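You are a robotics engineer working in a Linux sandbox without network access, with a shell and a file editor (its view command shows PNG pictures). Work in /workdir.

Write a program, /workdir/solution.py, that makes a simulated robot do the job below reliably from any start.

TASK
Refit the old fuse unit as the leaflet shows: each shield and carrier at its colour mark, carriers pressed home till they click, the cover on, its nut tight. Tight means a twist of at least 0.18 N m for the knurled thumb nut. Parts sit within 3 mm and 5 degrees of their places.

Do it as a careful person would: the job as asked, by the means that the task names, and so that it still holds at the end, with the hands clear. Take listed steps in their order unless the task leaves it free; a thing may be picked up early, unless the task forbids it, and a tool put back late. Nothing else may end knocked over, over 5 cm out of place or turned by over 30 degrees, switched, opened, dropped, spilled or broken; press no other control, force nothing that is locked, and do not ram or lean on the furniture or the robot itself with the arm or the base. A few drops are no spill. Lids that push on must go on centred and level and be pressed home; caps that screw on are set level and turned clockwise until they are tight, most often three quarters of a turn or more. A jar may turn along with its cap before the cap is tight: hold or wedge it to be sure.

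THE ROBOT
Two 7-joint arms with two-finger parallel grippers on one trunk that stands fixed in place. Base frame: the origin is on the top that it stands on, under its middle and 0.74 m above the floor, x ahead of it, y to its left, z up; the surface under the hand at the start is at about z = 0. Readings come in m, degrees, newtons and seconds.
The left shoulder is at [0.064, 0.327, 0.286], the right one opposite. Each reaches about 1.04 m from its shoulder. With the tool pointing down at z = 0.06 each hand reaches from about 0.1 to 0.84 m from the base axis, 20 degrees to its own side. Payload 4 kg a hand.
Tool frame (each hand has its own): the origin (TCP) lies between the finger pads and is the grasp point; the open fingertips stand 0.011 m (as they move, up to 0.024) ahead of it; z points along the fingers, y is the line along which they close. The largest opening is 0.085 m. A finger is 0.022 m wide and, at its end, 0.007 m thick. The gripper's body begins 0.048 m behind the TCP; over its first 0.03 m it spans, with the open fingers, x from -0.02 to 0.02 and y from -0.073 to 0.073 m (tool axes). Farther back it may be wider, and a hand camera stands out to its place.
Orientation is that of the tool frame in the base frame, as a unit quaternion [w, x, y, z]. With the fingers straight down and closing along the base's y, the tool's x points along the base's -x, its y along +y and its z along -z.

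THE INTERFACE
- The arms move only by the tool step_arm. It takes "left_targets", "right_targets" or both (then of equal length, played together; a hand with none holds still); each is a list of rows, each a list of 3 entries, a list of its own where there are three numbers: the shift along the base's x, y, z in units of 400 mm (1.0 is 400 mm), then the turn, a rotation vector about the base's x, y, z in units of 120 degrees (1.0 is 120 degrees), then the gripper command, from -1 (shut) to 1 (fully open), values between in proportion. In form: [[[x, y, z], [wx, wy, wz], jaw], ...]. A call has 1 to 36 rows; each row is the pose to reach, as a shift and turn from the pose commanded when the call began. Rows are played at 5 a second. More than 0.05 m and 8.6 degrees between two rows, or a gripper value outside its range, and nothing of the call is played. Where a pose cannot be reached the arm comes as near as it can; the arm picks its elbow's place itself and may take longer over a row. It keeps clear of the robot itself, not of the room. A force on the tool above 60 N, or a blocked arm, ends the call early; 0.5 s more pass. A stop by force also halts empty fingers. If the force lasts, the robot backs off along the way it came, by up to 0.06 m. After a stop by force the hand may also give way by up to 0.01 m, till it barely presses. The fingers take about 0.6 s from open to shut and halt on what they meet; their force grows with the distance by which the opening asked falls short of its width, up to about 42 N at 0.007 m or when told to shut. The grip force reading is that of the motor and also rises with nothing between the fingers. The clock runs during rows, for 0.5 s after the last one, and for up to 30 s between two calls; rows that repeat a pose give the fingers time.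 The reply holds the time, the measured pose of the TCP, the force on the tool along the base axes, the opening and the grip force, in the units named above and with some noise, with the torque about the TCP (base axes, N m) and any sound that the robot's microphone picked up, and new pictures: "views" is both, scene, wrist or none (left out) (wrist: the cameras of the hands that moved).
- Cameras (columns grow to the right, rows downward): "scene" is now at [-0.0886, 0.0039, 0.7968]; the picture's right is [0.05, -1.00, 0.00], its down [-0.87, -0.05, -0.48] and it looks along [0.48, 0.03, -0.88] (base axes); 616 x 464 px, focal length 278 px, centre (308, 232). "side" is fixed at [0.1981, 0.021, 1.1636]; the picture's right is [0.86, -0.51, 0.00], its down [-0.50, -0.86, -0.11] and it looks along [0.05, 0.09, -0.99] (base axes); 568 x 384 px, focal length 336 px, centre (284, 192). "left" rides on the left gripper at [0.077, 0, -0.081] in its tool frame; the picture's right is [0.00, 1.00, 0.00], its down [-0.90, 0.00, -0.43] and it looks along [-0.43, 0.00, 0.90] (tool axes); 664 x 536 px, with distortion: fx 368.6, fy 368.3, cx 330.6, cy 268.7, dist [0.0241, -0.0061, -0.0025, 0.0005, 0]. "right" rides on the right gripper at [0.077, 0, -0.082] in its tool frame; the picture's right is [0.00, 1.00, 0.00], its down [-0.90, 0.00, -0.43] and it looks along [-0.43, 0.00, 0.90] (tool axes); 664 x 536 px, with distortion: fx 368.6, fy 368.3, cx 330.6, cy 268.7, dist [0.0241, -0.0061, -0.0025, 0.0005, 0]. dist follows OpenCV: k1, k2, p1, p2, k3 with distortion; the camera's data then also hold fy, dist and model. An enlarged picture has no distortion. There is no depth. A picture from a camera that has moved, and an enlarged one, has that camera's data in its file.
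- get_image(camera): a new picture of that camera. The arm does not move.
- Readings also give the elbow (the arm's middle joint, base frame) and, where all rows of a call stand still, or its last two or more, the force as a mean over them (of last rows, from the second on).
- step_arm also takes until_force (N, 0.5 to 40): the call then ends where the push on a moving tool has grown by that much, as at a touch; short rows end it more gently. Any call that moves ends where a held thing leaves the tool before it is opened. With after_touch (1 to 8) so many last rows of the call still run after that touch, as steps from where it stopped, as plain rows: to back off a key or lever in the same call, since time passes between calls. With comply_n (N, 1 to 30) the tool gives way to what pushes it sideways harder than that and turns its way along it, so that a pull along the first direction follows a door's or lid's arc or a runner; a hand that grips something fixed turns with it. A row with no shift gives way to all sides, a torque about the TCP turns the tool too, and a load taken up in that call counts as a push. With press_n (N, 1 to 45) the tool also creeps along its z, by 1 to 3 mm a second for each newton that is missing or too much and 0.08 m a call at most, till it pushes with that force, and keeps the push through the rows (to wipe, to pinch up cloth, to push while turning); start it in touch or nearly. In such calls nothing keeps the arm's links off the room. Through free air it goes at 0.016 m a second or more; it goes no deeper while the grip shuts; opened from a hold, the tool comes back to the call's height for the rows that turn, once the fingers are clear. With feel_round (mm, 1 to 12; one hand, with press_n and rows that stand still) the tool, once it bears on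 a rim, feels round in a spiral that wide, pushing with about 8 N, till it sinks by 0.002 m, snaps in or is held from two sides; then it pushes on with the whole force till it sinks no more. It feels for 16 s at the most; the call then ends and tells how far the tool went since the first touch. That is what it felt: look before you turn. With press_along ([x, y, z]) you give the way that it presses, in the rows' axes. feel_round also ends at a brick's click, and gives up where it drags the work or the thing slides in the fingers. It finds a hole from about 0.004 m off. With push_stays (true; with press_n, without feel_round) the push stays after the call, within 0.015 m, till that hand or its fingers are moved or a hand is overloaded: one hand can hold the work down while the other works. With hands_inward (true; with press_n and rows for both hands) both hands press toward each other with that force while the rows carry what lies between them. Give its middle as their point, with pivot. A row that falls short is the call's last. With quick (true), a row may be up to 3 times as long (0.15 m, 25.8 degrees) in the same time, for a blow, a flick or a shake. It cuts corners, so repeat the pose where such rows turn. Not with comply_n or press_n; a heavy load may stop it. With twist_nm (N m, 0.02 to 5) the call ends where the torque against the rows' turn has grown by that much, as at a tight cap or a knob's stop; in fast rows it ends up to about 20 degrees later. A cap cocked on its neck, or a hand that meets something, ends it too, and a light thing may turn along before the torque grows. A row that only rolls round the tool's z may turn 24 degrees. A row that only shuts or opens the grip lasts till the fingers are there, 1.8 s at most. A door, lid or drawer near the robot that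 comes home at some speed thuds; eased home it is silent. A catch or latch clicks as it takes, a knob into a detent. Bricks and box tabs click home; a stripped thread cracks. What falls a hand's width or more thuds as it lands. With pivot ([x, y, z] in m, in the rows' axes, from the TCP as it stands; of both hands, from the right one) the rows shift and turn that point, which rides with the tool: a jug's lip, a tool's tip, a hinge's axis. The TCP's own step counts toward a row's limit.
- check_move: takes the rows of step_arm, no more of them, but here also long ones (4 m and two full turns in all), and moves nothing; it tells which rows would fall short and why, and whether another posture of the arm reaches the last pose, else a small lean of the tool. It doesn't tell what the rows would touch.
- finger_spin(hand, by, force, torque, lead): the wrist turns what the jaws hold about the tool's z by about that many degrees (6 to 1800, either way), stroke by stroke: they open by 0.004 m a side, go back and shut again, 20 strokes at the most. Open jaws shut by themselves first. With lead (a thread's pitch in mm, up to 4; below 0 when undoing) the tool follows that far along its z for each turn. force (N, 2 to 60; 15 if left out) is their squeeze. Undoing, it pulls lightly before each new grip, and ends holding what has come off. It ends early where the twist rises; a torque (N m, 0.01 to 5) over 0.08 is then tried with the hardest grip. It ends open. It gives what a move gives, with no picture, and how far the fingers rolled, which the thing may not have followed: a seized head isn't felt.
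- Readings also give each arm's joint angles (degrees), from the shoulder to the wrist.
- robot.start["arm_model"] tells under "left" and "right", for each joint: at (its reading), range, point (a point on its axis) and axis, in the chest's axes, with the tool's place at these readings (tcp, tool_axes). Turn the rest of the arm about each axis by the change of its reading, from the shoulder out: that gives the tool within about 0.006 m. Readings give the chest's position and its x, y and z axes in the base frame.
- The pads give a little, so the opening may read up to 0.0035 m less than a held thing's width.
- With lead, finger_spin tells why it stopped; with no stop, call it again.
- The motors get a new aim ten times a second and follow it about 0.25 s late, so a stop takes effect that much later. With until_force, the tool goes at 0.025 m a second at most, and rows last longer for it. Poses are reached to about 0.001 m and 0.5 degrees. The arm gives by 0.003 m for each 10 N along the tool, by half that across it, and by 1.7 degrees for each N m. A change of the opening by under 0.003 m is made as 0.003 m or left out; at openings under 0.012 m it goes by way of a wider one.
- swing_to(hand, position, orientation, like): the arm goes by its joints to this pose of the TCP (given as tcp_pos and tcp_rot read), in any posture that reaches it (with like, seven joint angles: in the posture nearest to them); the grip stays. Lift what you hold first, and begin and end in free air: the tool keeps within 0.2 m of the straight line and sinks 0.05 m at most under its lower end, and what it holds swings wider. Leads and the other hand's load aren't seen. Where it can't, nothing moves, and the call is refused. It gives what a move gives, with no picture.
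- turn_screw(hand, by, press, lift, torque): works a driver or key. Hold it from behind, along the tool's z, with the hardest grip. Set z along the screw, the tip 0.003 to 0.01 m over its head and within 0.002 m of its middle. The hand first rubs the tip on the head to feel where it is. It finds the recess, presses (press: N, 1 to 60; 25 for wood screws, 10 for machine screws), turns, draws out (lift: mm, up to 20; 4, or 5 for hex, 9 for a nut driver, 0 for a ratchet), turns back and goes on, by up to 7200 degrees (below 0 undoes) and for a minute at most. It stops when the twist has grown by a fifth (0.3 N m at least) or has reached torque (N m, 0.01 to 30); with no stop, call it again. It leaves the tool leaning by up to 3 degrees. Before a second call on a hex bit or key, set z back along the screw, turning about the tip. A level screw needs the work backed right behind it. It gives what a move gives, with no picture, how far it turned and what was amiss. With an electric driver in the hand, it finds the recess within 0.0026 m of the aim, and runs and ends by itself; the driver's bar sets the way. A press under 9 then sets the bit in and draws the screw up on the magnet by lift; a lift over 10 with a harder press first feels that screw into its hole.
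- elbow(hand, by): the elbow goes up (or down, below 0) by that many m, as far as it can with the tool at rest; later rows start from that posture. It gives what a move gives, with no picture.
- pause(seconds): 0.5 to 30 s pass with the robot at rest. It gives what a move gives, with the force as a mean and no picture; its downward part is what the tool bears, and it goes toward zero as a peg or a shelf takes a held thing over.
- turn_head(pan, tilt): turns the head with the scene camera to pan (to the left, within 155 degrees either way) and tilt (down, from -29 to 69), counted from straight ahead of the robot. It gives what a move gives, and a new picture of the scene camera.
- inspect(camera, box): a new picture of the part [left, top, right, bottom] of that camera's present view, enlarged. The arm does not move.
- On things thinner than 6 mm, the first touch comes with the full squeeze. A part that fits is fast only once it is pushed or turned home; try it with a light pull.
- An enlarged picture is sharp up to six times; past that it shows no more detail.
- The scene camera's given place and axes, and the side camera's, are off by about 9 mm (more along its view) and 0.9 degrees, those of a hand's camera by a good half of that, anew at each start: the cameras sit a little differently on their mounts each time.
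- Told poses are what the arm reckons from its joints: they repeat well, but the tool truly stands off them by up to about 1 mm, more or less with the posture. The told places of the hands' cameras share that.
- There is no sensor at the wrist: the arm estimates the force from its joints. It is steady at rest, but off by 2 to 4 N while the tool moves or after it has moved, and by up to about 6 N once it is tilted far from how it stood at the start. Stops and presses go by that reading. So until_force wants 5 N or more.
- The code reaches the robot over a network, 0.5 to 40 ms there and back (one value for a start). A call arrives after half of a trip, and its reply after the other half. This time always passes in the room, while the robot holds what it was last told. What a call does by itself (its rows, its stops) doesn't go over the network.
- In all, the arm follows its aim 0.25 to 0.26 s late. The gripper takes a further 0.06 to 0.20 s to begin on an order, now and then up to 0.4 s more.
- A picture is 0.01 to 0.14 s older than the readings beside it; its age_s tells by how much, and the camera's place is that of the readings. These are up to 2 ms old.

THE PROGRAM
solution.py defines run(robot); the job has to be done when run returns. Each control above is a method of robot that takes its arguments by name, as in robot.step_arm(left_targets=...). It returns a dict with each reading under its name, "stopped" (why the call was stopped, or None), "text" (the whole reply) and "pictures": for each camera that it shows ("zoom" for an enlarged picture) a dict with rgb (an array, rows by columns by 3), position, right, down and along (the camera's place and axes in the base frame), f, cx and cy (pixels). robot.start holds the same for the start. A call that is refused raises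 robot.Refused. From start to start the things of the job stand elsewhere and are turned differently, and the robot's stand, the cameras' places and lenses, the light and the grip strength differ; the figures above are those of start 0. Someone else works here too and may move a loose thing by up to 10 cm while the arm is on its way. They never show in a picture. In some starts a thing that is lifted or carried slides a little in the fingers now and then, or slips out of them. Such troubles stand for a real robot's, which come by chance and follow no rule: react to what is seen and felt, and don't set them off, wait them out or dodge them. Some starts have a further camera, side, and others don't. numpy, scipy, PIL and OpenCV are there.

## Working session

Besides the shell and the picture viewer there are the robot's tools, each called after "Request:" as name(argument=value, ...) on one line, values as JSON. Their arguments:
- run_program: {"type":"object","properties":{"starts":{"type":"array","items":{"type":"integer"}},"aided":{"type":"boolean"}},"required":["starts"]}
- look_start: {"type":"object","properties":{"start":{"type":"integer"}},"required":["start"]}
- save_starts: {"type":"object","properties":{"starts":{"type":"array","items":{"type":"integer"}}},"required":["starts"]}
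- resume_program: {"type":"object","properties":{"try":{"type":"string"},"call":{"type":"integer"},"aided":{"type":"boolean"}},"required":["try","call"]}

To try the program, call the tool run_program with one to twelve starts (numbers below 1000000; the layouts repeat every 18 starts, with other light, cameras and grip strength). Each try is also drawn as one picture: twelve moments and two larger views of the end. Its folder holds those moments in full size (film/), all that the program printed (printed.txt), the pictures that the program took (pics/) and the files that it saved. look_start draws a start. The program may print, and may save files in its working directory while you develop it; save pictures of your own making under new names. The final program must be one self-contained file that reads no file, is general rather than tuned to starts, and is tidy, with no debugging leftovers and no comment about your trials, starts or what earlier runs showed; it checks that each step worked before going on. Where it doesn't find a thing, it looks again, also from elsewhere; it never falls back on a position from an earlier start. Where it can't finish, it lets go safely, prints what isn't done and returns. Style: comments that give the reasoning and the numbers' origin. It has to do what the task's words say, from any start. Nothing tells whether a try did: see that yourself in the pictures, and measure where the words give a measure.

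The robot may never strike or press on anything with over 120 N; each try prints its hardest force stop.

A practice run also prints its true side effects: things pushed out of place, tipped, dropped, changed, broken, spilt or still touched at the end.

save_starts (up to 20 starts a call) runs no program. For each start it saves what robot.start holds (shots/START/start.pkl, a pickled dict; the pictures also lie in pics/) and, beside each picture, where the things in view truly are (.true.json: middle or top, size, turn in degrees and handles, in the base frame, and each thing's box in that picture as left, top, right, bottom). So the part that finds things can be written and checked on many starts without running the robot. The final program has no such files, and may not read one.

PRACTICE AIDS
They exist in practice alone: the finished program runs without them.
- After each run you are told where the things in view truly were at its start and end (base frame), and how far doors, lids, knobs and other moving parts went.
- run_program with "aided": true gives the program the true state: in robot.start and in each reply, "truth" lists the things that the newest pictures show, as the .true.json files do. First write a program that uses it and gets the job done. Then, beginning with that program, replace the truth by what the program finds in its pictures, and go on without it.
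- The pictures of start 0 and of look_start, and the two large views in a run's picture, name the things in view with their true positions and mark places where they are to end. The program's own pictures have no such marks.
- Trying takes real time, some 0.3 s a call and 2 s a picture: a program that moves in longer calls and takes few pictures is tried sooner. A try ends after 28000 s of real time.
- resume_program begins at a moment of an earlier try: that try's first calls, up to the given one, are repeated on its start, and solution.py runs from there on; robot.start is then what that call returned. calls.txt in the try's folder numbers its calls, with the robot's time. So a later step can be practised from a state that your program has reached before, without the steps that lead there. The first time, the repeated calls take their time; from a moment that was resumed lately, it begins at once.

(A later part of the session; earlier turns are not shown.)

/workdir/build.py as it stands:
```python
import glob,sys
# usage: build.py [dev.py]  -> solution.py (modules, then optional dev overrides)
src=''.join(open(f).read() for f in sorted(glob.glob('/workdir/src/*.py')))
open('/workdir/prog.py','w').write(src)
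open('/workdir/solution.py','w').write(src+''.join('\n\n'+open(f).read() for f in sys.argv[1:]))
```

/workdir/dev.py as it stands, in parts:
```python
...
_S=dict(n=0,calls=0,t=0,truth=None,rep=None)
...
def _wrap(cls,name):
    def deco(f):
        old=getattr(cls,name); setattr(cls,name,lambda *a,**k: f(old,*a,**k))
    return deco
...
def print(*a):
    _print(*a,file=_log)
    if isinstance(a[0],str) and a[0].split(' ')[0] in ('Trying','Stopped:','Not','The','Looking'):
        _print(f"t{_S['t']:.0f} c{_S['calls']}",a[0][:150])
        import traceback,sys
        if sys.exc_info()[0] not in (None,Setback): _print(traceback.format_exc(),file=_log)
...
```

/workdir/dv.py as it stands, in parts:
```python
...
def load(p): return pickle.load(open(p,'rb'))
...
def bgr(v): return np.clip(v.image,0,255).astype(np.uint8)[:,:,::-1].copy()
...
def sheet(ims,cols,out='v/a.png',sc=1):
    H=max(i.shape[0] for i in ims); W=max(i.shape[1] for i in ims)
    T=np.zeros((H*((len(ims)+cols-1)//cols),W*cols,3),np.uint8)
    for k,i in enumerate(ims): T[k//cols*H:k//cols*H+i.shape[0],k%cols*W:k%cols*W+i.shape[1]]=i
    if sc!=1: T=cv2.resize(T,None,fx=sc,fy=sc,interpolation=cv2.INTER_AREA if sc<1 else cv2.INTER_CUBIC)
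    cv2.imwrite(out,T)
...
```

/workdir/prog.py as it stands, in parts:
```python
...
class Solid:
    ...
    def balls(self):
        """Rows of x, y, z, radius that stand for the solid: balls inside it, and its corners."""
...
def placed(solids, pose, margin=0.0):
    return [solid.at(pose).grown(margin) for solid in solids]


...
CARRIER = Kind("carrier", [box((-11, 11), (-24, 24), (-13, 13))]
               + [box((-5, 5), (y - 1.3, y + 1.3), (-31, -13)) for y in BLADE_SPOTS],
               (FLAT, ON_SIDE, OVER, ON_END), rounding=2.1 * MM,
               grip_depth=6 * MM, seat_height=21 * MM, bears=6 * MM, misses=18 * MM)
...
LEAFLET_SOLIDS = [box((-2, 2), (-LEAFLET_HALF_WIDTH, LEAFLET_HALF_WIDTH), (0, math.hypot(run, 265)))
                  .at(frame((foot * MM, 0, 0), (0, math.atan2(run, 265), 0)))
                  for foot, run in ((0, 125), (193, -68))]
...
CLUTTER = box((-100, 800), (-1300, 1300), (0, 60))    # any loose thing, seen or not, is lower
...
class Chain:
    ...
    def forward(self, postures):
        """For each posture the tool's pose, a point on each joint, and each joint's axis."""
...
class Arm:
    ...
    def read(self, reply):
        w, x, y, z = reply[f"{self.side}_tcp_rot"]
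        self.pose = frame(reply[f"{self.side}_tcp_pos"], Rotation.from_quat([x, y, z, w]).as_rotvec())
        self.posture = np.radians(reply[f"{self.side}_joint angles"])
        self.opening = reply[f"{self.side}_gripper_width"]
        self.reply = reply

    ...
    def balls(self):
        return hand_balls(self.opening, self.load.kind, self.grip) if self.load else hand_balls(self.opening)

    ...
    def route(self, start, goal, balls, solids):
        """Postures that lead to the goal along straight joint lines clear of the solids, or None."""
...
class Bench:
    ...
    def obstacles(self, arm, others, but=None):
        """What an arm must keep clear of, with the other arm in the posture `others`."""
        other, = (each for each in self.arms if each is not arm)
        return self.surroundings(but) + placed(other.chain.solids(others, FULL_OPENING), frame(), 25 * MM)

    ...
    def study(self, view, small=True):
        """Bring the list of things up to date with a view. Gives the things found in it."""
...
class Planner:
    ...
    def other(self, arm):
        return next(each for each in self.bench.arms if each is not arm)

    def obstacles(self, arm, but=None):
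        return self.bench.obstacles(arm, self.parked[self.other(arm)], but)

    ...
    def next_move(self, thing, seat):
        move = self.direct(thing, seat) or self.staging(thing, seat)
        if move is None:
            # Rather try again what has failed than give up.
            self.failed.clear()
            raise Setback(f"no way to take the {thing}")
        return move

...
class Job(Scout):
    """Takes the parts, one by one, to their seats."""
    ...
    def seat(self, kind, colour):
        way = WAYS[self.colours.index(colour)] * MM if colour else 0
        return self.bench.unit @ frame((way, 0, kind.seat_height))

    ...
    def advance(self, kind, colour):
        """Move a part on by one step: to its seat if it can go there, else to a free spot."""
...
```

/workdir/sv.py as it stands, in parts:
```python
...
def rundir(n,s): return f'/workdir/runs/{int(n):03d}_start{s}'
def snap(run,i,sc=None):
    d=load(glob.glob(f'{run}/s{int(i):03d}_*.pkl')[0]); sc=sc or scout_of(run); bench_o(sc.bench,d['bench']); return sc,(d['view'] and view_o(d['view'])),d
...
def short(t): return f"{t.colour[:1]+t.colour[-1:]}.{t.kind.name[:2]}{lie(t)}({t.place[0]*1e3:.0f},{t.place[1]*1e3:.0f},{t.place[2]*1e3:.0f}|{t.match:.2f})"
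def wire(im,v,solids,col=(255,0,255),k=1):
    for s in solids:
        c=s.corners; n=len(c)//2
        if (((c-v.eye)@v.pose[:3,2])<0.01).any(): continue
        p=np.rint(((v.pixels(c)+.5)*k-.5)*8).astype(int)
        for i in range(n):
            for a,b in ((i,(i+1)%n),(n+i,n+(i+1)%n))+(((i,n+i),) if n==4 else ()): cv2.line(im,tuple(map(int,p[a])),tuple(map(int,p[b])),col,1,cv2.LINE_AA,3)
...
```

```bash
cd /workdir && cat snap.py dev.py lg.sh mkres.py sv.py; ls runs | tail -12; grep -n "refused" runs/016_start*/log.txt | cut -c1-220 | head -30
```

```text
# ---- dev only: snapshots of the program's state
import pickle as _pk, time as _tm
_KINDS={k.name:k for k in (SHIELD,CARRIER,COVER,NUT,HOLDER)}
def _thing_d(t): return (t.kind.name,t.colour,t.pose.copy(),t.match,t.grain,t.seated,t.shades)
def _thing_o(d): return Thing(_KINDS[d[0]],*d[1:])
def bench_d(b):
    return dict(unit=b.unit,leaflet=b.leaflet,things=[_thing_d(t) for t in b.things],table=np.packbits(b.table),bare=np.packbits(b.bare),
      arms=[dict(pose=a.pose,posture=a.posture,opening=a.opening,asked_opening=a.asked_opening,correction=a.correction,mount=a.mount,
                 load=a.load and _thing_d(a.load),grip=a.grip and dict(a.grip.__dict__),extra={k:getattr(a,k) for k in ('unit',) if hasattr(a,k)}) for a in b.arms])
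def bench_o(b,d):
    b.unit,b.leaflet,b.things=d['unit'],d['leaflet'],[_thing_o(t) for t in d['things']]
    for k in ('table','bare'): setattr(b,k,np.unpackbits(d[k])[:b.bare.size].reshape(b.bare.shape)>0)
    for a,x in zip(b.arms,d['arms']):
        a.__dict__.update({k:v for k,v in x.items() if k not in('load','grip','extra')}); a.__dict__.update(x['extra'])
        a.load=x['load'] and _thing_o(x['load']); a.grip=x['grip'] and Grip(**{'flaw':0,**x['grip']})
def view_d(v): return dict(png=cv2.imencode('.png',np.clip(np.rint(v.image),0,255).astype(np.uint8),[cv2.IMWRITE_PNG_COMPRESSION,1])[1],told=v.told,pose=v.pose,lens=v.lens)
def view_o(d):
    v=View.__new__(View); v.image=cv2.imdecode(d['png'],1).astype(np.float32); v.told,v.pose,v.lens=d['told'],d['pose'],d['lens']; v.size=v.image.shape[1::-1]; return v
# ---- dev only: logging
np.set_printoptions(precision=1,suppress=True,linewidth=220)
_S=dict(n=0,calls=0,t=0,truth=None,rep=None)
def _save(tag,bench,view=None,**kw):
    _S['n']+=1
    _pk.dump(dict(tag=tag,bench=bench_d(bench),view=view and view_d(view),calls=_S['calls'],t=_S['t'],truth=_S['truth'],**kw),open(f"s{_S['n']:03d}_{tag}.pkl",'wb'))
    return f"[s{_S['n']} c{_S['calls']} t{_S['t']:.0f}]"
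def _wrap(cls,name):
    def deco(f):
        old=getattr(cls,name); setattr(cls,name,lambda *a,**k: f(old,*a,**k))
    return deco
class _Robot:
    def __init__(s,r): s.r=r; s.start=r.start; s.Refused=r.Refused
    def __getattr__(s,n):
        def f(**k):
            rep=getattr(s.r,n)(**k); _S['calls']+=1; _S['t']=rep.get('time_s',_S['t'])
            if rep.get('truth'): _S['truth']=rep['truth']
            if rep.get('heard'): print('   heard',rep['heard'],n,'c',_S['calls'])
            if rep.get('stopped'): print('   stopped:',rep['stopped'].split(';')[0][8:150],n,'c',_S['calls'])
            return rep
        return f
def _lie(t):
    z=t.pose[2,:3]; i=np.argmax(np.abs(z)); return 'SEF'[i] if i<2 or z[2]>0 else 'O'
def _short(t): return f"{t.colour[:1]+t.colour[-1:]}.{t.kind.name[:2]}{_lie(t)}({t.place[0]*1e3:.0f},{t.place[1]*1e3:.0f},{t.place[2]*1e3:.0f}|{t.match:.2f})"
@_wrap(Bench,'study')
def _(old,b,view,*a,**k):
    tag=_save('study' if not k else 'glance',b,view,k=k); t0=_tm.process_time(); f=old(b,view,*a,**k)
    print(tag,'study' if not k else f'glance lf{b.leaflet[:2,3]*1e3}',f'{_tm.process_time()-t0:.1f}s',' '.join(map(_short,f))); return f
_locate=locate_unit
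def locate_unit(view,near):
    _save('locate',_S['bench'],view); return _locate(view,near)
@_wrap(Scout,'calibrate_hand')
def _(old,s,arm):
    v=old(s,arm); print('calib',arm.side,len(v),arm.correction[:3,3]*1e3,rotation_vector(arm.correction)/DEG*10,'unit',s.bench.unit[:3,3]*1e3,round(rotation_vector(s.bench.unit)[2]/DEG,2),'t',_S['t']); return v
@_wrap(Scout,'__init__')
def _(old,s,robot):
    old(s,robot); _S['bench']=s.bench; _S['scout']=s
    _pk.dump({k:(v if k!='pictures' else {c:{**p,'rgb':p['rgb'][:4,:4]} for c,p in v.items()}) for k,v in robot.start.items()},open('start.pkl','wb'))
@_wrap(Scout,'peek')
def _(old,s,target):
    print('peek',target*1e3); return old(s,target)
_log=open('log.txt','w',buffering=1); _print=print
def print(*a):
    _print(*a,file=_log)
    if isinstance(a[0],str) and a[0].split(' ')[0] in ('Trying','Stopped:','Not','The','Looking'):
        _print(f"t{_S['t']:.0f} c{_S['calls']}",a[0][:150])
        import traceback,sys
        if sys.exc_info()[0] not in (None,Setback): _print(traceback.format_exc(),file=_log)
def _d6(P): return f"{P[:3,3]*1e3} {rotation_vector(P)/DEG}"
def _F(arm): return np.array(arm.reply[arm.side+'_ft_force'])
@_wrap(Job,'advance')
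def _(old,j,kind,colour):
    print(_save('advance',j.bench,colours=j.colours,head=j.head_correction),'=== advance',colour,kind.name); return old(j,kind,colour)
@_wrap(Planner,'next_move')
def _(old,p,thing,seat,*a,**k):
    t0=_tm.process_time()
    try: m=old(p,thing,seat,*a,**k)
    except Setback: print(_save('noplan',p.bench,thing=_thing_d(thing),seat=seat),'NO PLAN',_short(thing),f'{_tm.process_time()-t0:.0f}s'); raise
    k=m.pick; print('   plan',_short(thing),k.arm.side,'FINAL' if m.final else f'stage {m.goal[:3,3]*1e3}',f'lean {k.grip.lean/DEG:.0f} w{k.grip.width*1e3:.0f} o{k.opening*1e3:.0f} flaw{k.grip.flaw:.1f} {_tm.process_time()-t0:.1f}s'); return m
_fit=fit_thing
def fit_thing(*a,**k):
    r=_fit(*a,**k); _S['fits']=_S.get('fits',[])[-150:]+[r]; return r
@_wrap(Job,'measure_load')
def _(old,j,arm,view):
    tag=_save('load',j.bench,view); g=arm.grip.pose.copy(); _S['fits']=[]; r=old(j,arm,view)
    print(tag,'  load',arm.load,'shift',(arm.grip.pose[:3,3]-g[:3,3])*1e3,rotation_vector(arm.grip.pose@inverse(g))/DEG,'share',round(max(f[1] for f in _S['fits']),2),len(_S['fits']),'w',arm.opening); return r
@_wrap(Bench,'measure_unit')
def _(old,b,view):
    P=old(b,view); print('   unit',_d6(inverse(b.unit)@P)); return P
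@_wrap(Job,'aim')
def _(old,j,arm,goal):
    P=old(j,arm,goal)
    if arm.load.kind is CARRIER: print('   aim',_d6(inverse(j.bench.unit)@P@inverse(goal)@j.bench.unit@frame((inverse(j.bench.unit)@goal)[:3,3]*[1,0,0])),'share',round(_S['fits'][-1][1],2))
    return P
@_wrap(Job,'lower')
def _(old,j,arm,goal,*a):
    g=old(j,arm,goal,*a); print('   lower gap',round(g*1e3,1),'off',_d6(inverse(goal)@arm.pose@arm.grip.pose),'F',_F(arm),'t',_S['t']); return g
@_wrap(Job,'let_go')
def _(old,j,arm):
    print('   let go',arm.side,(inverse(j.bench.unit)@arm.pose@arm.grip.pose)[:3,3]*1e3); return old(j,arm)
@_wrap(Job,'check')
def _(old,j,arm,thing,seat):
    look=arm.look
    def l(): v=look(); _S['tag']=_save('check',j.bench,v,thing=_thing_d(thing),seat=seat); return v
    arm.look=l
    try: old(j,arm,thing,seat)
    finally: del arm.look; P,s=_S['fits'][-1]; print(_S['tag'],'  check',_d6(inverse(seat)@P),round(s,2))
@_wrap(Job,'press')
def _(old,j,arm,kind,seat):
    h=old(j,arm,kind,seat); print('   PRESS',kind.name,round(h*1e3,1)); return h
@_wrap(Arm,'call')
def _(old,arm,control,**k):
    z=arm.pose[2,3]
    old(arm,control,**k)
    if k.get('press_n',0)>14 or 'feel_round' in k or 'by' in k or _S.get('verbose'): print('   call',{a:b for a,b in k.items() if 'targets' not in a and a not in('press_along','hand')},f'z {z*1e3:.1f}->',arm.pose[:3,3]*1e3,_F(arm),np.degrees(arm.posture).round(),[l[:80] for l in arm.reply['text'].split('\n') if not l.startswith(('left_','right_','time_s','chest','head','left joints','right joints','truth','stopped','heard'))])
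_run=run
def run(robot):
    import traceback
    t0=_tm.time()
    try: _run(_Robot(robot))
    except Exception: _print(traceback.format_exc()[-900:])
    _print('real',round(_tm.time()-t0),'cpu',round(_tm.process_time()),'sim',_S['t'])
#!/bin/bash
# lg.sh run start pattern before after : log excerpt
grep -v "study [0-9.]*s *$" runs/$(printf %03d $1)_start$2/log.txt | grep -v "glance lf" | grep -B${4:-6} -A${5:-3} -E "$3" | cut -c1-${W:-190}
# mkres.py run start snap  -> res.py : restores the Job from a snapshot when resuming (dev only)
import sys,glob,pickle,base64,zlib
run=f'/workdir/runs/{int(sys.argv[1]):03d}_start{sys.argv[2]}'; i=int(sys.argv[3])
d=pickle.load(open(glob.glob(f'{run}/s{i:03d}_*.pkl')[0],'rb')); d['view']=None; d['truth']=None
adv=[f for f in sorted(glob.glob(f'{run}/s*_advance.pkl'))][0]; a=pickle.load(open(adv,'rb'))
st=pickle.load(open(f'{run}/start.pkl','rb')); st.pop('truth',None)
blob=base64.b64encode(zlib.compress(pickle.dumps((d,st,a['colours'],a['head'])))).decode()
open('/workdir/res.py','w').write(f'''
import base64 as _b64, zlib as _zl
_D,_ST,_COL,_HEAD=_pk.loads(_zl.decompress(_b64.b64decode("{blob}")))
def _resume(robot):
    r=_Robot(robot); r.start=_ST; j=Job(r); bench_o(j.bench,_D['bench']); j.colours,j.head_correction=_COL,_HEAD
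    rep=r.pause(seconds=0.5)
    for a in j.arms: a.read(rep)
    return j
def _body(j): j.work(); j.park(j.arms); print("The end",j.undone() and len(j.undone()))
def run(robot):
    import traceback
    try: _body(_resume(robot))
    except Exception: _print(traceback.format_exc()[-900:])
''')
print('resume at call',d['calls'],'t',d['t'])
# offline: load snapshots
from dv import *
exec(open('/workdir/snap.py').read())
import os
class R: Refused=KeyError
def scout_of(run):
    r=R(); r.start=load(f'{run}/start.pkl'); return Scout(r)
def rundir(n,s): return f'/workdir/runs/{int(n):03d}_start{s}'
def snap(run,i,sc=None):
    d=load(glob.glob(f'{run}/s{int(i):03d}_*.pkl')[0]); sc=sc or scout_of(run); bench_o(sc.bench,d['bench']); return sc,(d['view'] and view_o(d['view'])),d
def lie(t):
    z=t.pose[2,:3]; i=np.argmax(np.abs(z)); return 'SEF'[i] if i<2 or z[2]>0 else 'O'
def short(t): return f"{t.colour[:1]+t.colour[-1:]}.{t.kind.name[:2]}{lie(t)}({t.place[0]*1e3:.0f},{t.place[1]*1e3:.0f},{t.place[2]*1e3:.0f}|{t.match:.2f})"
def wire(im,v,solids,col=(255,0,255),k=1):
    for s in solids:
        c=s.corners; n=len(c)//2
        if (((c-v.eye)@v.pose[:3,2])<0.01).any(): continue
        p=np.rint(((v.pixels(c)+.5)*k-.5)*8).astype(int)
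        for i in range(n):
            for a,b in ((i,(i+1)%n),(n+i,n+(i+1)%n))+(((i,n+i),) if n==4 else ()): cv2.line(im,tuple(map(int,p[a])),tuple(map(int,p[b])),col,1,cv2.LINE_AA,3)
def show(sc,v,things):
    im=bgr(v)
    for t in things: wire(im,v,t.solids())
    return im
if __name__=='__main__':
    run=rundir(sys.argv[1],sys.argv[2]); ims=[]
    for i in sys.argv[3:]:
        sc,v,d=snap(run,i); c=sc.bench.cleaned(v); f=sc.bench.study(v,**d.get('k',{})); print(i,' '.join(map(short,f))); ims+=[show(sc,v,f),cls(c)]
    sheet(ims,4 if len(ims)>2 else 2,sc=0.7 if len(ims)>2 else 1)
012_start0
013_start0
013_start5
013_start7
014_start5
015_start5
016_start0
016_start1
016_start2
016_start3
016_start4
016_start5
runs/016_start1/log.txt:117:Trying again: refused: it found no way there; nothing moved
runs/016_start1/log.txt:138:Trying again: refused: it found no way there; nothing moved
runs/016_start1/log.txt:139:Trying again: refused: it found no way there; nothing moved
runs/016_start1/log.txt:140:Trying again: refused: it found no way there; nothing moved
runs/016_start1/log.txt:141:Trying again: refused: it found no way there; nothing moved
runs/016_start3/log.txt:211:Trying again: refused: it found no way there; nothing moved
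runs/016_start3/log.txt:212:Trying again: refused: it found no way there; nothing moved
runs/016_start3/log.txt:213:Trying again: refused: it found no way there; nothing moved
runs/016_start3/log.txt:214:Trying again: refused: it found no way there; nothing moved
runs/016_start3/log.txt:223:Trying again: refused: it found no way there; nothing moved
runs/016_start3/log.txt:224:Trying again: refused: it found no way there; nothing moved
runs/016_start3/log.txt:225:Trying again: refused: it found no way there; nothing moved
runs/016_start3/log.txt:226:Trying again: refused: it found no way there; nothing moved
runs/016_start4/log.txt:141:Trying again: refused: it found no way there; nothing moved
```

```bash
cd /workdir && sed -n 105,150p runs/016_start1/log.txt | cut -c1-200; echo; grep -n -i "refus" runs/016_start1/calls.txt | cut -c1-500 | head; sed -n 332,340p runs/016_start1/calls.txt | cut -c1-400
```

```text
[s64 c295 t453] study 0.3s .hoF(305,-160,10|0.17) rd.caS(146,26,11|0.95)
   plan rd.caS(146,26,11|0.95) right stage [140. 140.  11.] lean 20 w48 o62 flaw0.0 1.5s
[s65 c304 t466] glance lf[484.2  31.1] 0.1s .hoF(305,-159,10|0.97) .coF(543,387,20|0.45)
[s66 c308 t471]   load red carrier shift [-0.2 -0.2  0.1] [-0.   0.5  0.1] share 0.8 3 w 0.048
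   lower gap -0.1 off [ 0.1 -0.7 -0.3] [-0.   0.1 -0. ] F [-1.4 -1.3  7. ] t 480.9
   let go right [  34.8 -154.8  -31.1]
[s67 c317 t484] === advance red carrier
[s68 c318 t484] glance lf[484.2  31.1] 0.1s .hoF(305,-159,10|0.98) .coF(543,387,20|0.25)
   plan rd.caS(140,141,11|0.95) right stage [ 460. -340.   31.] lean 50 w48 o70 flaw0.0 2.7s
[s69 c324 t501] study 0.6s rd.caS(141,141,11|0.94)
   plan rd.caS(141,141,11|0.94) right stage [ 460. -340.   31.] lean 50 w48 o70 flaw0.0 2.9s
[s70 c333 t516] glance lf[484.2  31.1] 0.1s .coF(543,387,20|0.75)
Trying again: refused: it found no way there; nothing moved
Trying again: no free spot for the red carrier
Trying again: no free spot for the red carrier
Trying again: no free spot for the red carrier
   stopped: in row 22 (right hand): the force on the tool changed by as much as was asked step_arm c 336
   let go right [203.6 258.6  -0.5]
[s71 c338 t549] === advance yellow carrier
[s72 c339 t549] glance lf[568.   4.] 0.1s .hoF(305,-159,10|0.98) .coF(543,387,20|0.73)
   plan yw.caS(411,-128,11|0.91) right stage [460.  20.  11.] lean 0 w26 o48 flaw0.0 0.5s
[s73 c344 t559] study 0.6s .hoF(305,-158,10|0.41) we.caF(346,-158,35|0.44) yw.caS(412,-127,11|0.92)
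   plan yw.caS(412,-127,11|0.92) right stage [ 460. -300.   11.] lean 0 w26 o48 flaw0.0 0.5s
[s74 c350 t568] glance lf[568.   4.] 0.1s .hoF(305,-159,10|0.97) .coF(543,387,20|0.70)
[s75 c353 t571]   load yellow carrier shift [-0.8  0.1  0.4] [-0.  -0.7  0.1] share 0.91 3 w 0.026
   lower gap 0.1 off [-0.1 -0.6 -0. ] [-0.4  0.2 -0.2] F [-1.5  0.   6.8] t 580.8
   let go right [473.8 166.1 -30.7]
[s76 c362 t584] === advance yellow carrier
[s77 c363 t584] glance lf[568.   4.] 0.1s .hoF(305,-159,10|0.97) .coF(543,387,20|0.75)
   plan yw.caS(459,-300,11|0.92) right stage [ 580. -380.   31.] lean 50 w48 o70 flaw0.0 0.7s
[s78 c368 t594] study 0.8s .hoF(305,-156,11|0.17) be.caF(346,-209,35|0.54) we.caF(346,-156,35|0.51) yw.caS(461,-299,11|0.91)
   plan yw.caS(461,-299,11|0.91) right stage [ 580. -380.   31.] lean 50 w48 o70 flaw0.0 0.7s
[s79 c377 t607] glance lf[568.   4.] 0.1s .hoF(305,-159,10|0.99) .coF(543,387,20|0.75)
Trying again: refused: it found no way there; nothing moved
Trying again: refused: it found no way there; nothing moved
Trying again: refused: it found no way there; nothing moved
Trying again: refused: it found no way there; nothing moved
   stopped: in row 12 (right hand): the force on the tool changed by as much as was asked step_arm c 383
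   let go right [542.  182.6 -16.7]
[s80 c385 t628] === advance blue carrier
[s81 c386 t628] glance lf[568.   4.] 0.1s .hoF(305,-159,10|0.98) .coF(543,387,20|0.77)
   plan be.caF(346,-209,35|0.54) right FINAL lean 0 w48 o70 flaw0.0 0.2s
[s82 c391 t638] study 0.7s .hoF(306,-158,10|0.69) be.caF(346,-211,34|0.73) we.caF(347,-158,34|1.00) gy.caS(299,-292,11|0.53)
   plan be.caF(346,-211,34|0.73) right FINAL lean 0 w48 o70 flaw0.0 0.2s
[s83 c400 t650] glance lf[568.   4.] 0.1s .hoF(306,-159,10|0.97) .coF(543,387,20|0.71)
[s84 c403 t654]   load blue carrier shift [ 1.3 -0.   0.3] [-0.  -2.9  0. ] share 0.91 3 w 0.048

332 515.8 s step_arm
333 515.8 s get_image
334 516.7 s swing_to
335 521.8 s swing_to
336 543.4 s step_arm
337 544.5 s step_arm
338 549.4 s step_arm
339 549.4 s get_image
340 551.2 s step_arm
```

```bash
cd /workdir && export OMP_NUM_THREADS=1 OPENBLAS_NUM_THREADS=1 && python3 build.py && cat > t10.py <<'E'
from sv import *
def info(arm,a,b):
    poses,j,_=arm.chain.forward(np.linspace(a,b,15)); path=poses[:,:3,3]
    print('   ',np.degrees(a).round(),'->',np.degrees(b).round(),'p',(path[0]*1e3).round(),(path[-1]*1e3).round(),'stray',round(np.linalg.norm(path-np.linspace(path[0],path[-1],15),axis=1).max()*1e3),'sink',round((min(path[0,2],path[-1,2])-path[:,2].min())*1e3), 'elbowz',(j[[0,-1],3,2]*1e3).round(),'tilt',np.degrees(np.arccos(-poses[::2,2,2])).round())
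for run,s,i,i2 in [(16,1,69,70),(16,1,78,79)]:
    sc,v,d=snap(rundir(run,s),i)
    a=load(glob.glob(f'{rundir(run,s)}/s*_advance.pkl')[0])
    j=Job(sc.robot); sc,v,d=snap(rundir(run,s),i,j); j.colours=a['colours']
    f=j.bench.study(v); t=[t for t in f if t.kind is CARRIER and t.colour in('red','yellow')][0]
    m=j.planner.next_move(t,j.seat(t.kind,t.colour)); print(short(t),m.goal[:3,3])
    sc,v,d=snap(rundir(run,s),i2,j); arm=m.pick.arm
    solids=j.bench.obstacles(arm,j.planner.other(arm).posture,but=arm.load)+[CLUTTER]
    r=arm.route(arm.posture,m.end,arm.balls(),solids); p=arm.posture
    for q in r: info(arm,p,q); p=q
E
python3 t10.py; python3 - <<'E'
import pickle
d=pickle.load(open('/workdir/shots/0/start.pkl','rb'))
print(d['arm_model']['right']['range'])
E
```

```text
rd.caS(141,141,11|0.95) [ 0.46 -0.34  0.03]
    [  83.   60.  -45.   92. -106.  -97.   21.] -> [  70.    6.   12.   93. -106.  -59.   -5.] p [134. 141. 107.] [539. -35. 565.] stray 108 sink 0 elbowz [501. 704.] tilt [50. 53. 56. 59. 63. 66. 70. 73.]
    [  70.    6.   12.   93. -106.  -59.   -5.] -> [ 27.   3.  20. 110. -50.  21.  -3.] p [539. -35. 565.] [ 600. -169.  407.] stray 107 sink 0 elbowz [704. 706.] tilt [73. 78. 80. 80. 78. 72. 64. 55.]
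    [ 27.   3.  20. 110. -50.  21.  -3.] -> [-34.  31.   0. 126. -64.  46. -33.] p [ 600. -169.  407.] [ 452. -352.  119.] stray 66 sink 0 elbowz [706. 645.] tilt [55. 48. 41. 36. 34. 33. 36. 40.]
yw.caS(461,-299,11|0.92) [ 0.58 -0.38  0.03]
    [-34.  39.  -1. 128. 104. -51. -16.] -> [-38.   9.   5. 125. 114. -62.  -6.] p [ 456. -306.  106.] [ 465. -371.  300.] stray 16 sink 0 elbowz [611. 702.] tilt [50. 50. 51. 51. 51. 52. 52. 53.]
    [-38.   9.   5. 125. 114. -62.  -6.] -> [  9.  31.   0. 126. 113.  26.  33.] p [ 465. -371.  300.] [ 567. -373.  119.] stray 54 sink 2 elbowz [702. 646.] tilt [53. 46. 39. 33. 30. 30. 34. 40.]
[[-175.0, 175.0], [-126.0, 126.0], [-175.0, 175.0], [2.0, 145.0], [-175.0, 175.0], [-117.0, 117.0], [-175.0, 175.0]]
```

```bash
cd /workdir && export OMP_NUM_THREADS=1 OPENBLAS_NUM_THREADS=1 && ls runs/016_start1 | head -20; cat > t11.py <<'E'
from sv import *
ims=[]
for run,s,i in [(16,1,70),(16,1,79),(16,3,104),(16,4,79)]:
    try: sc,v,d=snap(rundir(run,s),i)
    except Exception as e: print(e); continue
    im=cv2.resize(bgr(v),None,fx=1.4,fy=1.4)
    wire(im,v,placed(LEAFLET_SOLIDS,sc.bench.leaflet),k=1.4); ims.append(im)
    print([(t['name'] if 'name' in t else t) for t in (d['truth'] or []) if 'leaf' in str(t)][:1], [t for t in (d['truth'] or []) if 'leaf' in str(t)])
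sheet(ims,2,sc=1)
E
python3 t11.py | cut -c1-400
```

```text
calls.txt
film
film.png
log.txt
pics
printed.txt
s001_locate.pkl
s002_locate.pkl
s003_locate.pkl
s004_locate.pkl
s005_locate.pkl
s006_locate.pkl
s007_locate.pkl
s008_glance.pkl
s009_study.pkl
s010_study.pkl
s011_study.pkl
s012_study.pkl
s013_study.pkl
s014_study.pkl
['fuse unit leaflet'] [{'name': 'fuse unit leaflet', 'centre': [0.564, 0.015, 0.133], 'size': [0.42, 0.193, 0.265], 'yaw': -94.0, 'tilt': 0, 'foot_top_z': [0.0, 0.265]}]
['fuse unit leaflet'] [{'name': 'fuse unit leaflet', 'centre': [0.657, 0.017, 0.133], 'size': [0.42, 0.193, 0.265], 'yaw': -84.0, 'tilt': 0, 'foot_top_z': [0.0, 0.265]}]
['fuse unit leaflet'] [{'name': 'fuse unit leaflet', 'centre': [0.594, -0.103, 0.133], 'size': [0.42, 0.193, 0.265], 'yaw': -91.0, 'tilt': 0, 'foot_top_z': [0.0, 0.265]}]
[] []
```

View /workdir/v/a.png

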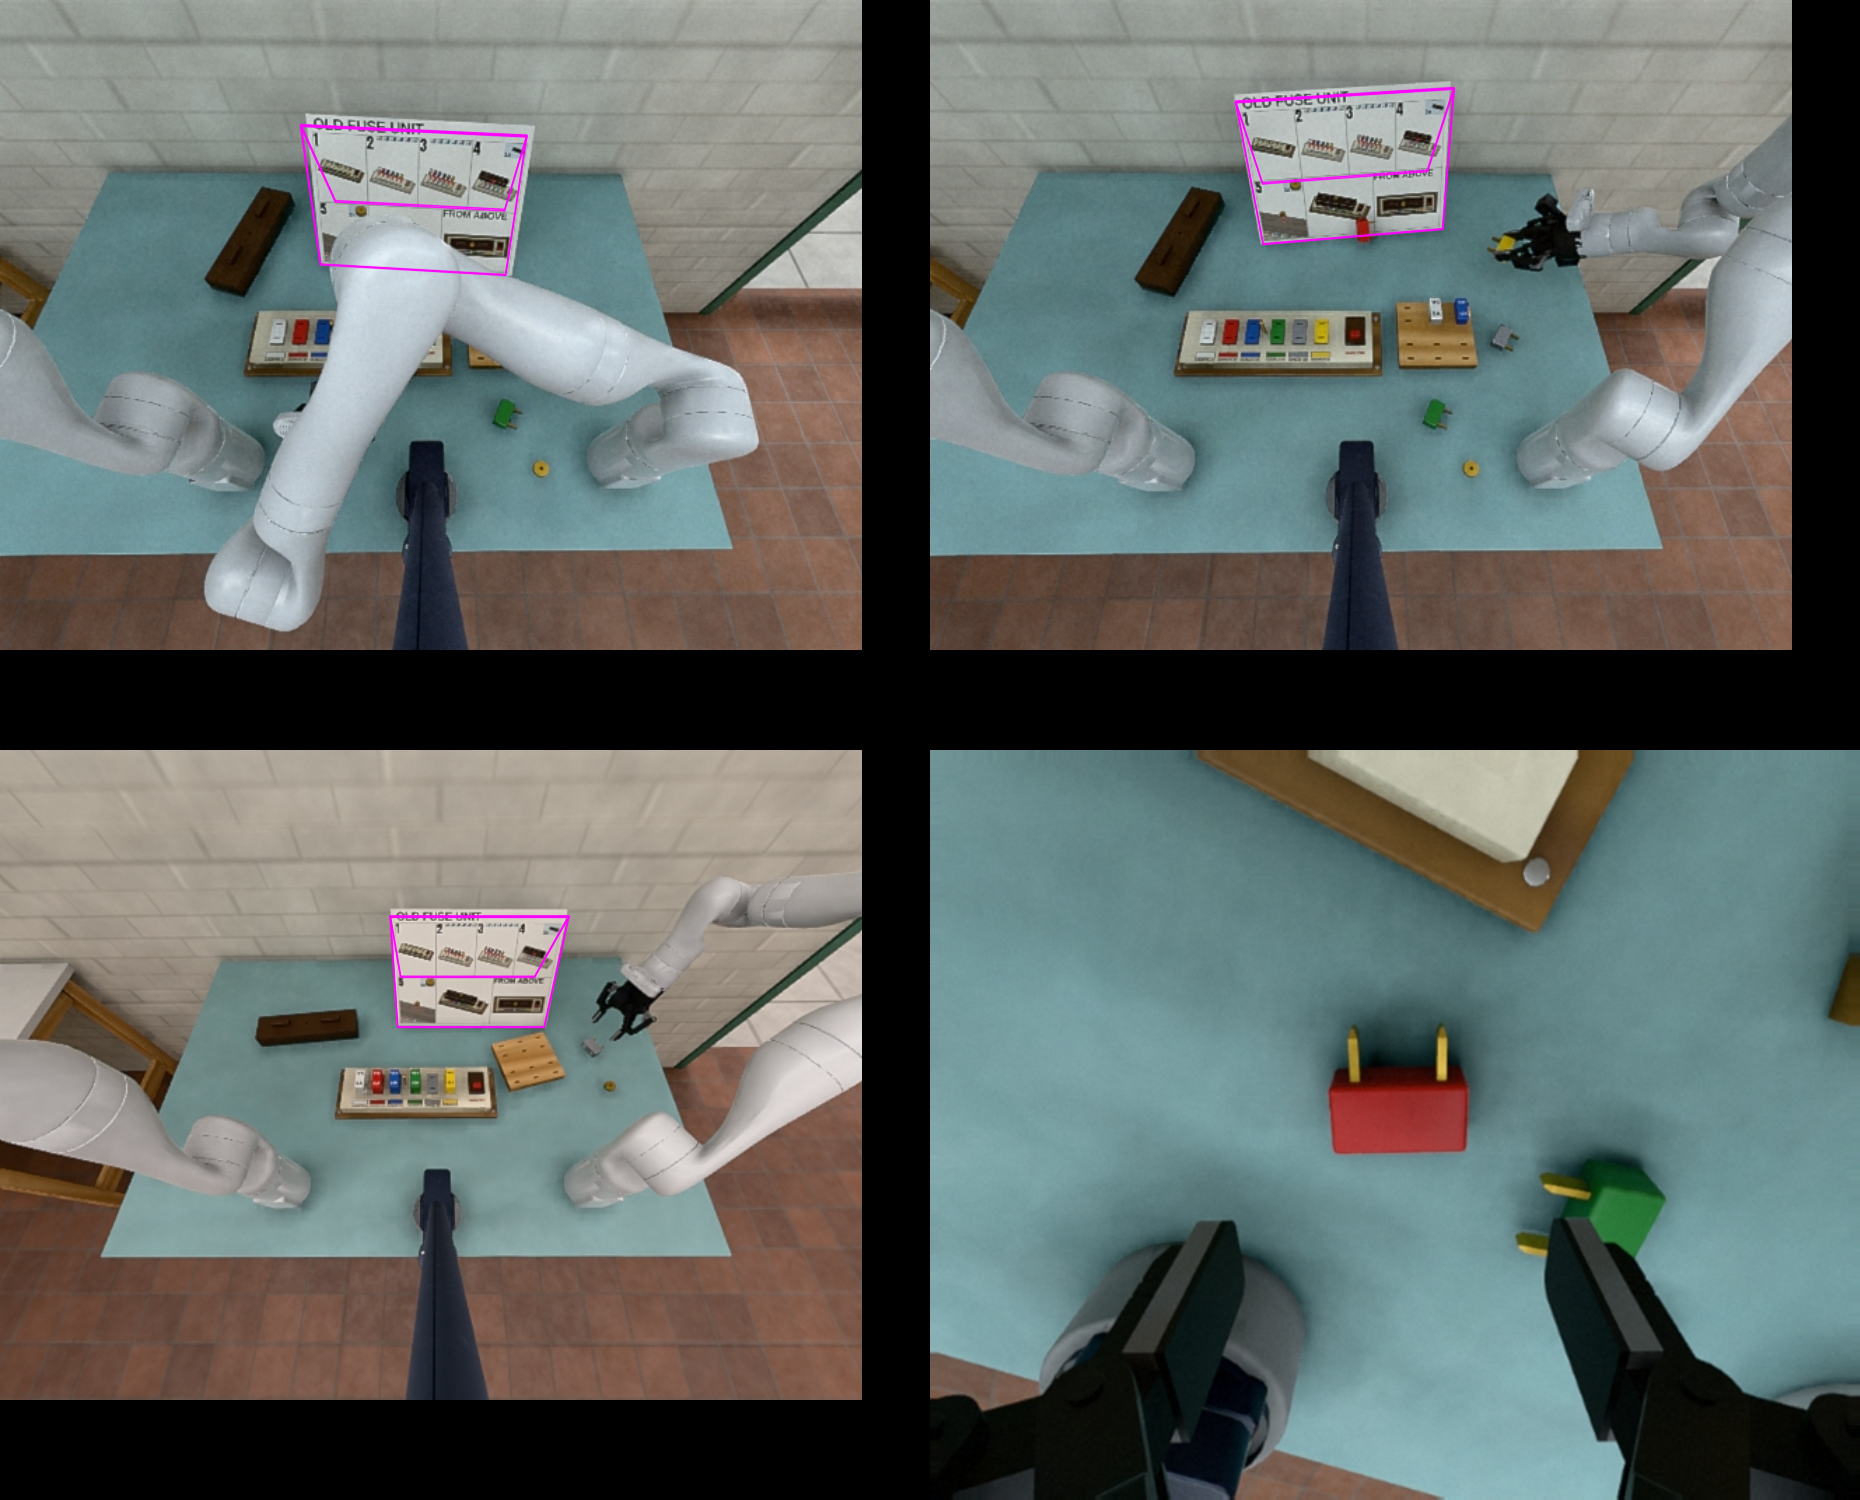

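```bash
cd /workdir && sed -n 376,386p runs/016_start1/calls.txt && python3 mkres.py 16 1 79 && cat > x1.py <<'E'
def _try(arm,q,like=True,tag=''):
    P=arm.chain.forward(q)[0][0]; x,y,z,w=Rotation.from_matrix(P[:3,:3]).as_quat().tolist()
    k=dict(hand=arm.side,position=P[:3,3].tolist(),orientation=[w,x,y,z])
    if like: k['like']=np.degrees(q).tolist()
    t=_S['t']
    try: arm.read(arm.robot.swing_to(**k)); _print(tag,'OK',np.degrees(q).round(),'->',np.degrees(arm.posture).round(),P[:3,3]*1e3,round(_S['t']-t,1)); return True
    except arm.robot.Refused as e: _print(tag,'REFUSED',np.degrees(q).round(),P[:3,3]*1e3,e); return False
def _body(j):
    arm=j.arms[1]; q0=arm.posture.copy(); _print(np.degrees(q0))
    g=np.radians([9,31,0,126,113,26,33.])
    if _try(arm,g,tag='goal'): _try(arm,q0)
    if _try(arm,g,False,tag='nolike'): _try(arm,q0)
    for s in (0.9,0.8,0.7,0.6,0.5,0.3):
        if _try(arm,q0+(g-q0)*s,tag=f's{s}'):
            if _try(arm,g,tag='rest'): _print('reached')
            break
    _try(arm,q0)
    for d in ([0,0,0,-4,0,0,0],[0,0,0,0,0,15,0],[0,0,0,0,0,-20,0],[0,0,0,0,0,0,60],[0,0,0,0,0,0,-60],[0,-5,0,0,0,0,0]):
        if _try(arm,g+np.radians(d),tag=str(d)): _try(arm,q0)
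E
python3 build.py snap.py dev.py res.py x1.py
```

```text
376 607.1 s step_arm
377 607.1 s get_image
378 608.0 s swing_to
379 610.4 s swing_to
380 611.2 s swing_to
381 612.0 s swing_to
382 612.9 s swing_to
383 624.2 s step_arm
384 625.4 s step_arm
385 628.3 s step_arm
386 628.3 s get_image
resume at call 377 t 607.1
```

Request:
resume_program(try="runs/016_start1", call=378)

```text
start 1: the program ran to its end; ended at 658 s after 20 calls; force stops 0; side effects: none; picture: runs/017_start1/film.png
truly, at the start (base frame, m): fuse shield middle [0.159, 0.304, 0.006], turned -121.0 degrees; fuse shield middle [0.386, 0.628, 0.006], turned 108.0 degrees; fuse shield middle [0.174, 0.402, 0.006], turned -119.0 degrees; fuse shield middle [0.355, 0.397, 0.006], turned -80.0 degrees; fuse shield middle [0.179, 0.544, 0.006], turned 154.0 degrees; fuse shield middle [0.257, 0.502, 0.006], turned -78.0 degrees; fuse cover middle [0.539, 0.386, 0.029], turned 164.0 degrees; fuse carrier middle [0.346, -0.158, 0.026], turned -90.0 degrees; fuse carrier middle [0.147, 0.035, 0.011], turned 88.0 degrees; fuse carrier middle [0.346, -0.211, 0.026], turned -90.0 degrees; fuse carrier middle [0.139, -0.15, 0.011], turned -115.0 degrees; fuse carrier middle [0.294, -0.3, 0.011], turned -121.0 degrees; fuse carrier middle [0.412, -0.118, 0.011], turned 90.0 degrees; knurled thumb nut middle [0.045, -0.198, 0.008], turned -46.0 degrees; fuse unit leaflet middle [0.564, 0.015, 0.133], turned -94.0 degrees; carrier holder middle [0.305, -0.158, 0.011], turned -90.0 degrees
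truly, at the end (base frame, m): fuse shield middle [0.295, 0.283, 0.044], turned -90.0 degrees; fuse shield middle [0.295, 0.241, 0.044], turned 90.0 degrees; fuse shield middle [0.295, 0.199, 0.044], turned -91.0 degrees; fuse shield middle [0.295, 0.151, 0.044], turned -90.0 degrees; fuse shield middle [0.295, 0.109, 0.044], turned 90.0 degrees; fuse shield middle [0.295, 0.067, 0.044], turned -90.0 degrees; fuse cover middle [0.539, 0.386, 0.029], turned 164.0 degrees; fuse carrier middle [0.346, -0.158, 0.026], turned -90.0 degrees; fuse carrier middle [0.563, -0.025, 0.026], turned -167.0 degrees; fuse carrier middle [0.346, -0.211, 0.026], turned -90.0 degrees; fuse carrier middle [0.139, -0.15, 0.011], turned -115.0 degrees; fuse carrier middle [0.294, -0.3, 0.011], turned -121.0 degrees; fuse carrier middle [0.539, -0.39, 0.022], turned -82.0 degrees; knurled thumb nut middle [0.045, -0.198, 0.008], turned -46.0 degrees; carrier holder middle [0.305, -0.158, 0.011], turned -90.0 degrees; fuse unit leaflet middle [0.657, 0.017, 0.133], turned -84.0 degrees
[-34.3  39.5  -1.2 128.2 104.3 -51.6 -15.4]
goal REFUSED [  9.  31.   0. 126. 113.  26.  33.] [ 569.9 -374.8  121.7] it found no way there; nothing moved
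nolike REFUSED [  9.  31.   0. 126. 113.  26.  33.] [ 569.9 -374.8  121.7] it found no way there; nothing moved
s0.9 REFUSED [  5.  32.  -0. 126. 112.  18.  28.] [ 548.4 -378.2   92.4] it found no way there; nothing moved
s0.8 REFUSED [  0.  33.  -0. 126. 111.  10.  23.] [ 526.7 -376.7   68.9] it found no way there; nothing moved
s0.7 OK [ -4.  34.  -0. 127. 110.   3.  18.] -> [ -4.  34.  -0. 127. 110.   2.  19.] [ 506.3 -370.9   51.5] 4.4
rest OK [  9.  31.   0. 126. 113.  26.  33.] -> [ 10.  31.   1. 126. 113.  26.  33.] [ 569.9 -374.8  121.7] 1.9
reached
 REFUSED [-34.  40.  -1. 128. 104. -52. -15.] [ 455.4 -305.1  106.1] it found no way there; nothing moved
[0, 0, 0, -4, 0, 0, 0] OK [  9.  31.   0. 122. 113.  26.  33.] -> [  8.  31.  -1. 122. 113.  26.  34.] [ 605.4 -369.2  142.5] 0.9
 REFUSED [-34.  40.  -1. 128. 104. -52. -15.] [ 455.4 -305.1  106.1] it found no way there; nothing moved
[0, 0, 0, 0, 0, 15, 0] OK [  9.  31.   0. 126. 113.  41.  33.] -> [  9.  31.  -0. 126. 113.  41.  33.] [ 586.3 -435.   173. ] 1.4
 REFUSED [-34.  40.  -1. 128. 104. -52. -15.] [ 455.4 -305.1  106.1] it found no way there; nothing moved
[0, 0, 0, 0, 0, -20, 0] OK [  9.  31.   0. 126. 113.   6.  33.] -> [  8.  31.  -1. 126. 110.   7.  35.] [ 529.8 -284.9   78.6] 2.5
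 OK [-34.  40.  -1. 128. 104. -52. -15.] -> [-31.  39.  -1. 125. 110. -48. -19.] [ 455.4 -305.1  106.1] 6.6
[0, 0, 0, 0, 0, 0, 60] OK [  9.  31.   0. 126. 113.  26.  93.] -> [ 10.  31.   1. 126. 112.  26.  93.] [ 569.9 -374.8  121.7] 6.3
 OK [-34.  40.  -1. 128. 104. -52. -15.] -> [-34.  39.  -1. 128. 104. -52. -15.] [ 455.4 -305.1  106.1] 6.2
[0, 0, 0, 0, 0, 0, -60] OK [  9.  31.   0. 126. 113.  26. -27.] -> [  8.  31.  -1. 126. 113.  26. -27.] [ 569.9 -374.8  121.7] 4.5
 OK [-34.  40.  -1. 128. 104. -52. -15.] -> [-35.  40.  -2. 128. 104. -51. -15.] [ 455.4 -305.1  106.1] 4.6
[0, -5, 0, 0, 0, 0, 0] OK [  9.  26.   0. 126. 113.  26.  33.] -> [  9.  26.   0. 126. 113.  26.  33.] [ 582.2 -372.9  165.6] 4.6
 OK [-34.  40.  -1. 128. 104. -52. -15.] -> [-35.  39.  -2. 128. 104. -51. -16.] [ 455.4 -305.1  106.1] 4.6
```

```bash
cd /workdir && cat >> dev.py <<'E'
@_wrap(Arm,'swing')
def _(old,arm,goal):
    q=arm.posture
    try: old(arm,goal)
    except Setback as e:
        P=arm.chain.forward(np.linspace(q,goal,9))[0][:,:3,3]*1e3
        print('   SWING FAILED',arm.side,np.degrees(q).round(),np.degrees(goal).round(),P[0].round(),P[-1].round(),P[:,2].round(),e); raise
E
python3 mkres.py 16 1 78 && cat > x1.py <<'E'
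def _body(j):
    try: j.advance(CARRIER,'yellow')
    except Setback as e: _print(e)
E
python3 mkres.py 16 1 76; python3 build.py snap.py dev.py res.py x1.py; grep -n CLUTTER src/b_models.py
```

```text
resume at call 368 t 594.0
resume at call 362 t 583.8
173:CLUTTER = box((-100, 800), (-1300, 1300), (0, 60))    # any loose thing, seen or not, is lower
```

Request:
resume_program(try="runs/016_start1", call=362)

```text
start 1: the program ran to its end; ended at 611 s after 19 calls; force stops 0; side effects: fu carrier5 is still touched; picture: runs/018_start1/film.png
truly, at the start (base frame, m): fuse shield middle [0.159, 0.304, 0.006], turned -121.0 degrees; fuse shield middle [0.386, 0.628, 0.006], turned 108.0 degrees; fuse shield middle [0.174, 0.402, 0.006], turned -119.0 degrees; fuse shield middle [0.355, 0.397, 0.006], turned -80.0 degrees; fuse shield middle [0.179, 0.544, 0.006], turned 154.0 degrees; fuse shield middle [0.257, 0.502, 0.006], turned -78.0 degrees; fuse cover middle [0.539, 0.386, 0.029], turned 164.0 degrees; fuse carrier middle [0.346, -0.158, 0.026], turned -90.0 degrees; fuse carrier middle [0.147, 0.035, 0.011], turned 88.0 degrees; fuse carrier middle [0.346, -0.211, 0.026], turned -90.0 degrees; fuse carrier middle [0.139, -0.15, 0.011], turned -115.0 degrees; fuse carrier middle [0.294, -0.3, 0.011], turned -121.0 degrees; fuse carrier middle [0.412, -0.118, 0.011], turned 90.0 degrees; knurled thumb nut middle [0.045, -0.198, 0.008], turned -46.0 degrees; fuse unit leaflet middle [0.564, 0.015, 0.133], turned -94.0 degrees; carrier holder middle [0.305, -0.158, 0.011], turned -90.0 degrees
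truly, at the end (base frame, m): fuse shield middle [0.295, 0.283, 0.044], turned -90.0 degrees; fuse shield middle [0.295, 0.241, 0.044], turned 90.0 degrees; fuse shield middle [0.295, 0.199, 0.044], turned -91.0 degrees; fuse shield middle [0.295, 0.151, 0.044], turned -90.0 degrees; fuse shield middle [0.295, 0.109, 0.044], turned 90.0 degrees; fuse shield middle [0.295, 0.067, 0.044], turned -90.0 degrees; fuse cover middle [0.539, 0.386, 0.029], turned 164.0 degrees; fuse carrier middle [0.346, -0.158, 0.026], turned -90.0 degrees; fuse carrier middle [0.563, -0.025, 0.026], turned -167.0 degrees; fuse carrier middle [0.346, -0.211, 0.026], turned -90.0 degrees; fuse carrier middle [0.139, -0.15, 0.011], turned -115.0 degrees; fuse carrier middle [0.294, -0.3, 0.011], turned -121.0 degrees; fuse carrier middle [0.478, -0.362, 0.287], turned 149.0 degrees; knurled thumb nut middle [0.045, -0.198, 0.008], turned -46.0 degrees; carrier holder middle [0.305, -0.158, 0.011], turned -90.0 degrees
refused: it found no way there; nothing moved
```

```bash
cd /workdir && cut -c1-260 runs/018_start1/log.txt | tail; tail -5 runs/018_start1/calls.txt
```

```text
[s1 c1 t585] === advance yellow carrier
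[s2 c2 t585] glance lf[568.   4.] 0.1s .hoF(305,-159,10|0.97) .coF(543,387,20|0.75)
   plan yw.caS(459,-300,11|0.92) right stage [ 580. -380.   31.] lean 50 w48 o70 flaw0.0 0.8s
[s3 c7 t595] study 0.8s .hoF(305,-156,11|0.16) be.caF(346,-210,35|0.52) we.caF(347,-156,35|0.52) yw.caS(461,-299,11|0.93)
   plan yw.caS(461,-299,11|0.93) right stage [ 580. -380.   31.] lean 50 w48 o70 flaw0.0 0.7s
[s4 c16 t608] glance lf[568.   4.] 0.1s .hoF(305,-159,10|0.97) .coF(543,387,20|0.76)
   SWING FAILED right [-39.   9.   4. 124. 115. -62.  -7.] [  9.  31.   0. 126. 113.  26.  33.] [ 465. -372.  301.] [ 567. -373.  119.] [301. 259. 220. 186. 158. 137. 123. 117. 119.] refused: it found no way there; nothing moved
376 606.6 s step_arm
377 608.1 s step_arm
378 608.1 s get_image
379 609.0 s swing_to
380 611.4 s swing_to
```

```bash
cd /workdir && python3 mkres.py 16 1 79 && cat > x1.py <<'E'
def _try(arm,q,like=True,tag=''):
    P=arm.chain.forward(q)[0][0]; x,y,z,w=Rotation.from_matrix(P[:3,:3]).as_quat().tolist()
    k=dict(hand=arm.side,position=P[:3,3].tolist(),orientation=[w,x,y,z])
    if like: k['like']=np.degrees(q).tolist()
    t=_S['t']; q0=np.degrees(arm.posture).round()
    try: arm.read(arm.robot.swing_to(**k)); _print(tag,'OK',q0,'->',np.degrees(arm.posture).round(),P[:3,3]*1e3,round(_S['t']-t,1)); return True
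    except arm.robot.Refused as e: _print(tag,'REFUSED',q0,np.degrees(q).round(),P[:3,3]*1e3); return False
def _body(j):
    arm=j.arms[1]; q0=arm.posture.copy(); _print(np.degrees(q0))
    g=np.radians([9,31,0,126,113,26,33.])
    if _try(arm,g,tag='goal'): _try(arm,q0)
    if _try(arm,g,False,tag='nolike'): _try(arm,q0)
    for s in (0.95,0.9,0.8,0.7,0.6,0.5,0.3):
        if _try(arm,q0+(g-q0)*s,tag=f's{s}'):
            if _try(arm,g,tag='rest'): _print('reached')
            break
    if not _try(arm,q0): _try(arm,(q0+g)/2); _try(arm,q0)
    for d in ([0,0,0,-4,0,0,0],[0,0,0,0,0,15,0],[0,0,0,0,0,-20,0],[0,0,0,0,0,0,60],[0,0,0,0,0,0,-60],[0,-5,0,0,0,0,0],[-10,0,0,0,0,0,0]):
        if _try(arm,g+np.radians(d),tag=str(d)):
            if not _try(arm,q0): _try(arm,(q0+g)/2); _try(arm,q0)
E
python3 build.py snap.py dev.py res.py x1.py
```

```text
resume at call 377 t 607.1
```

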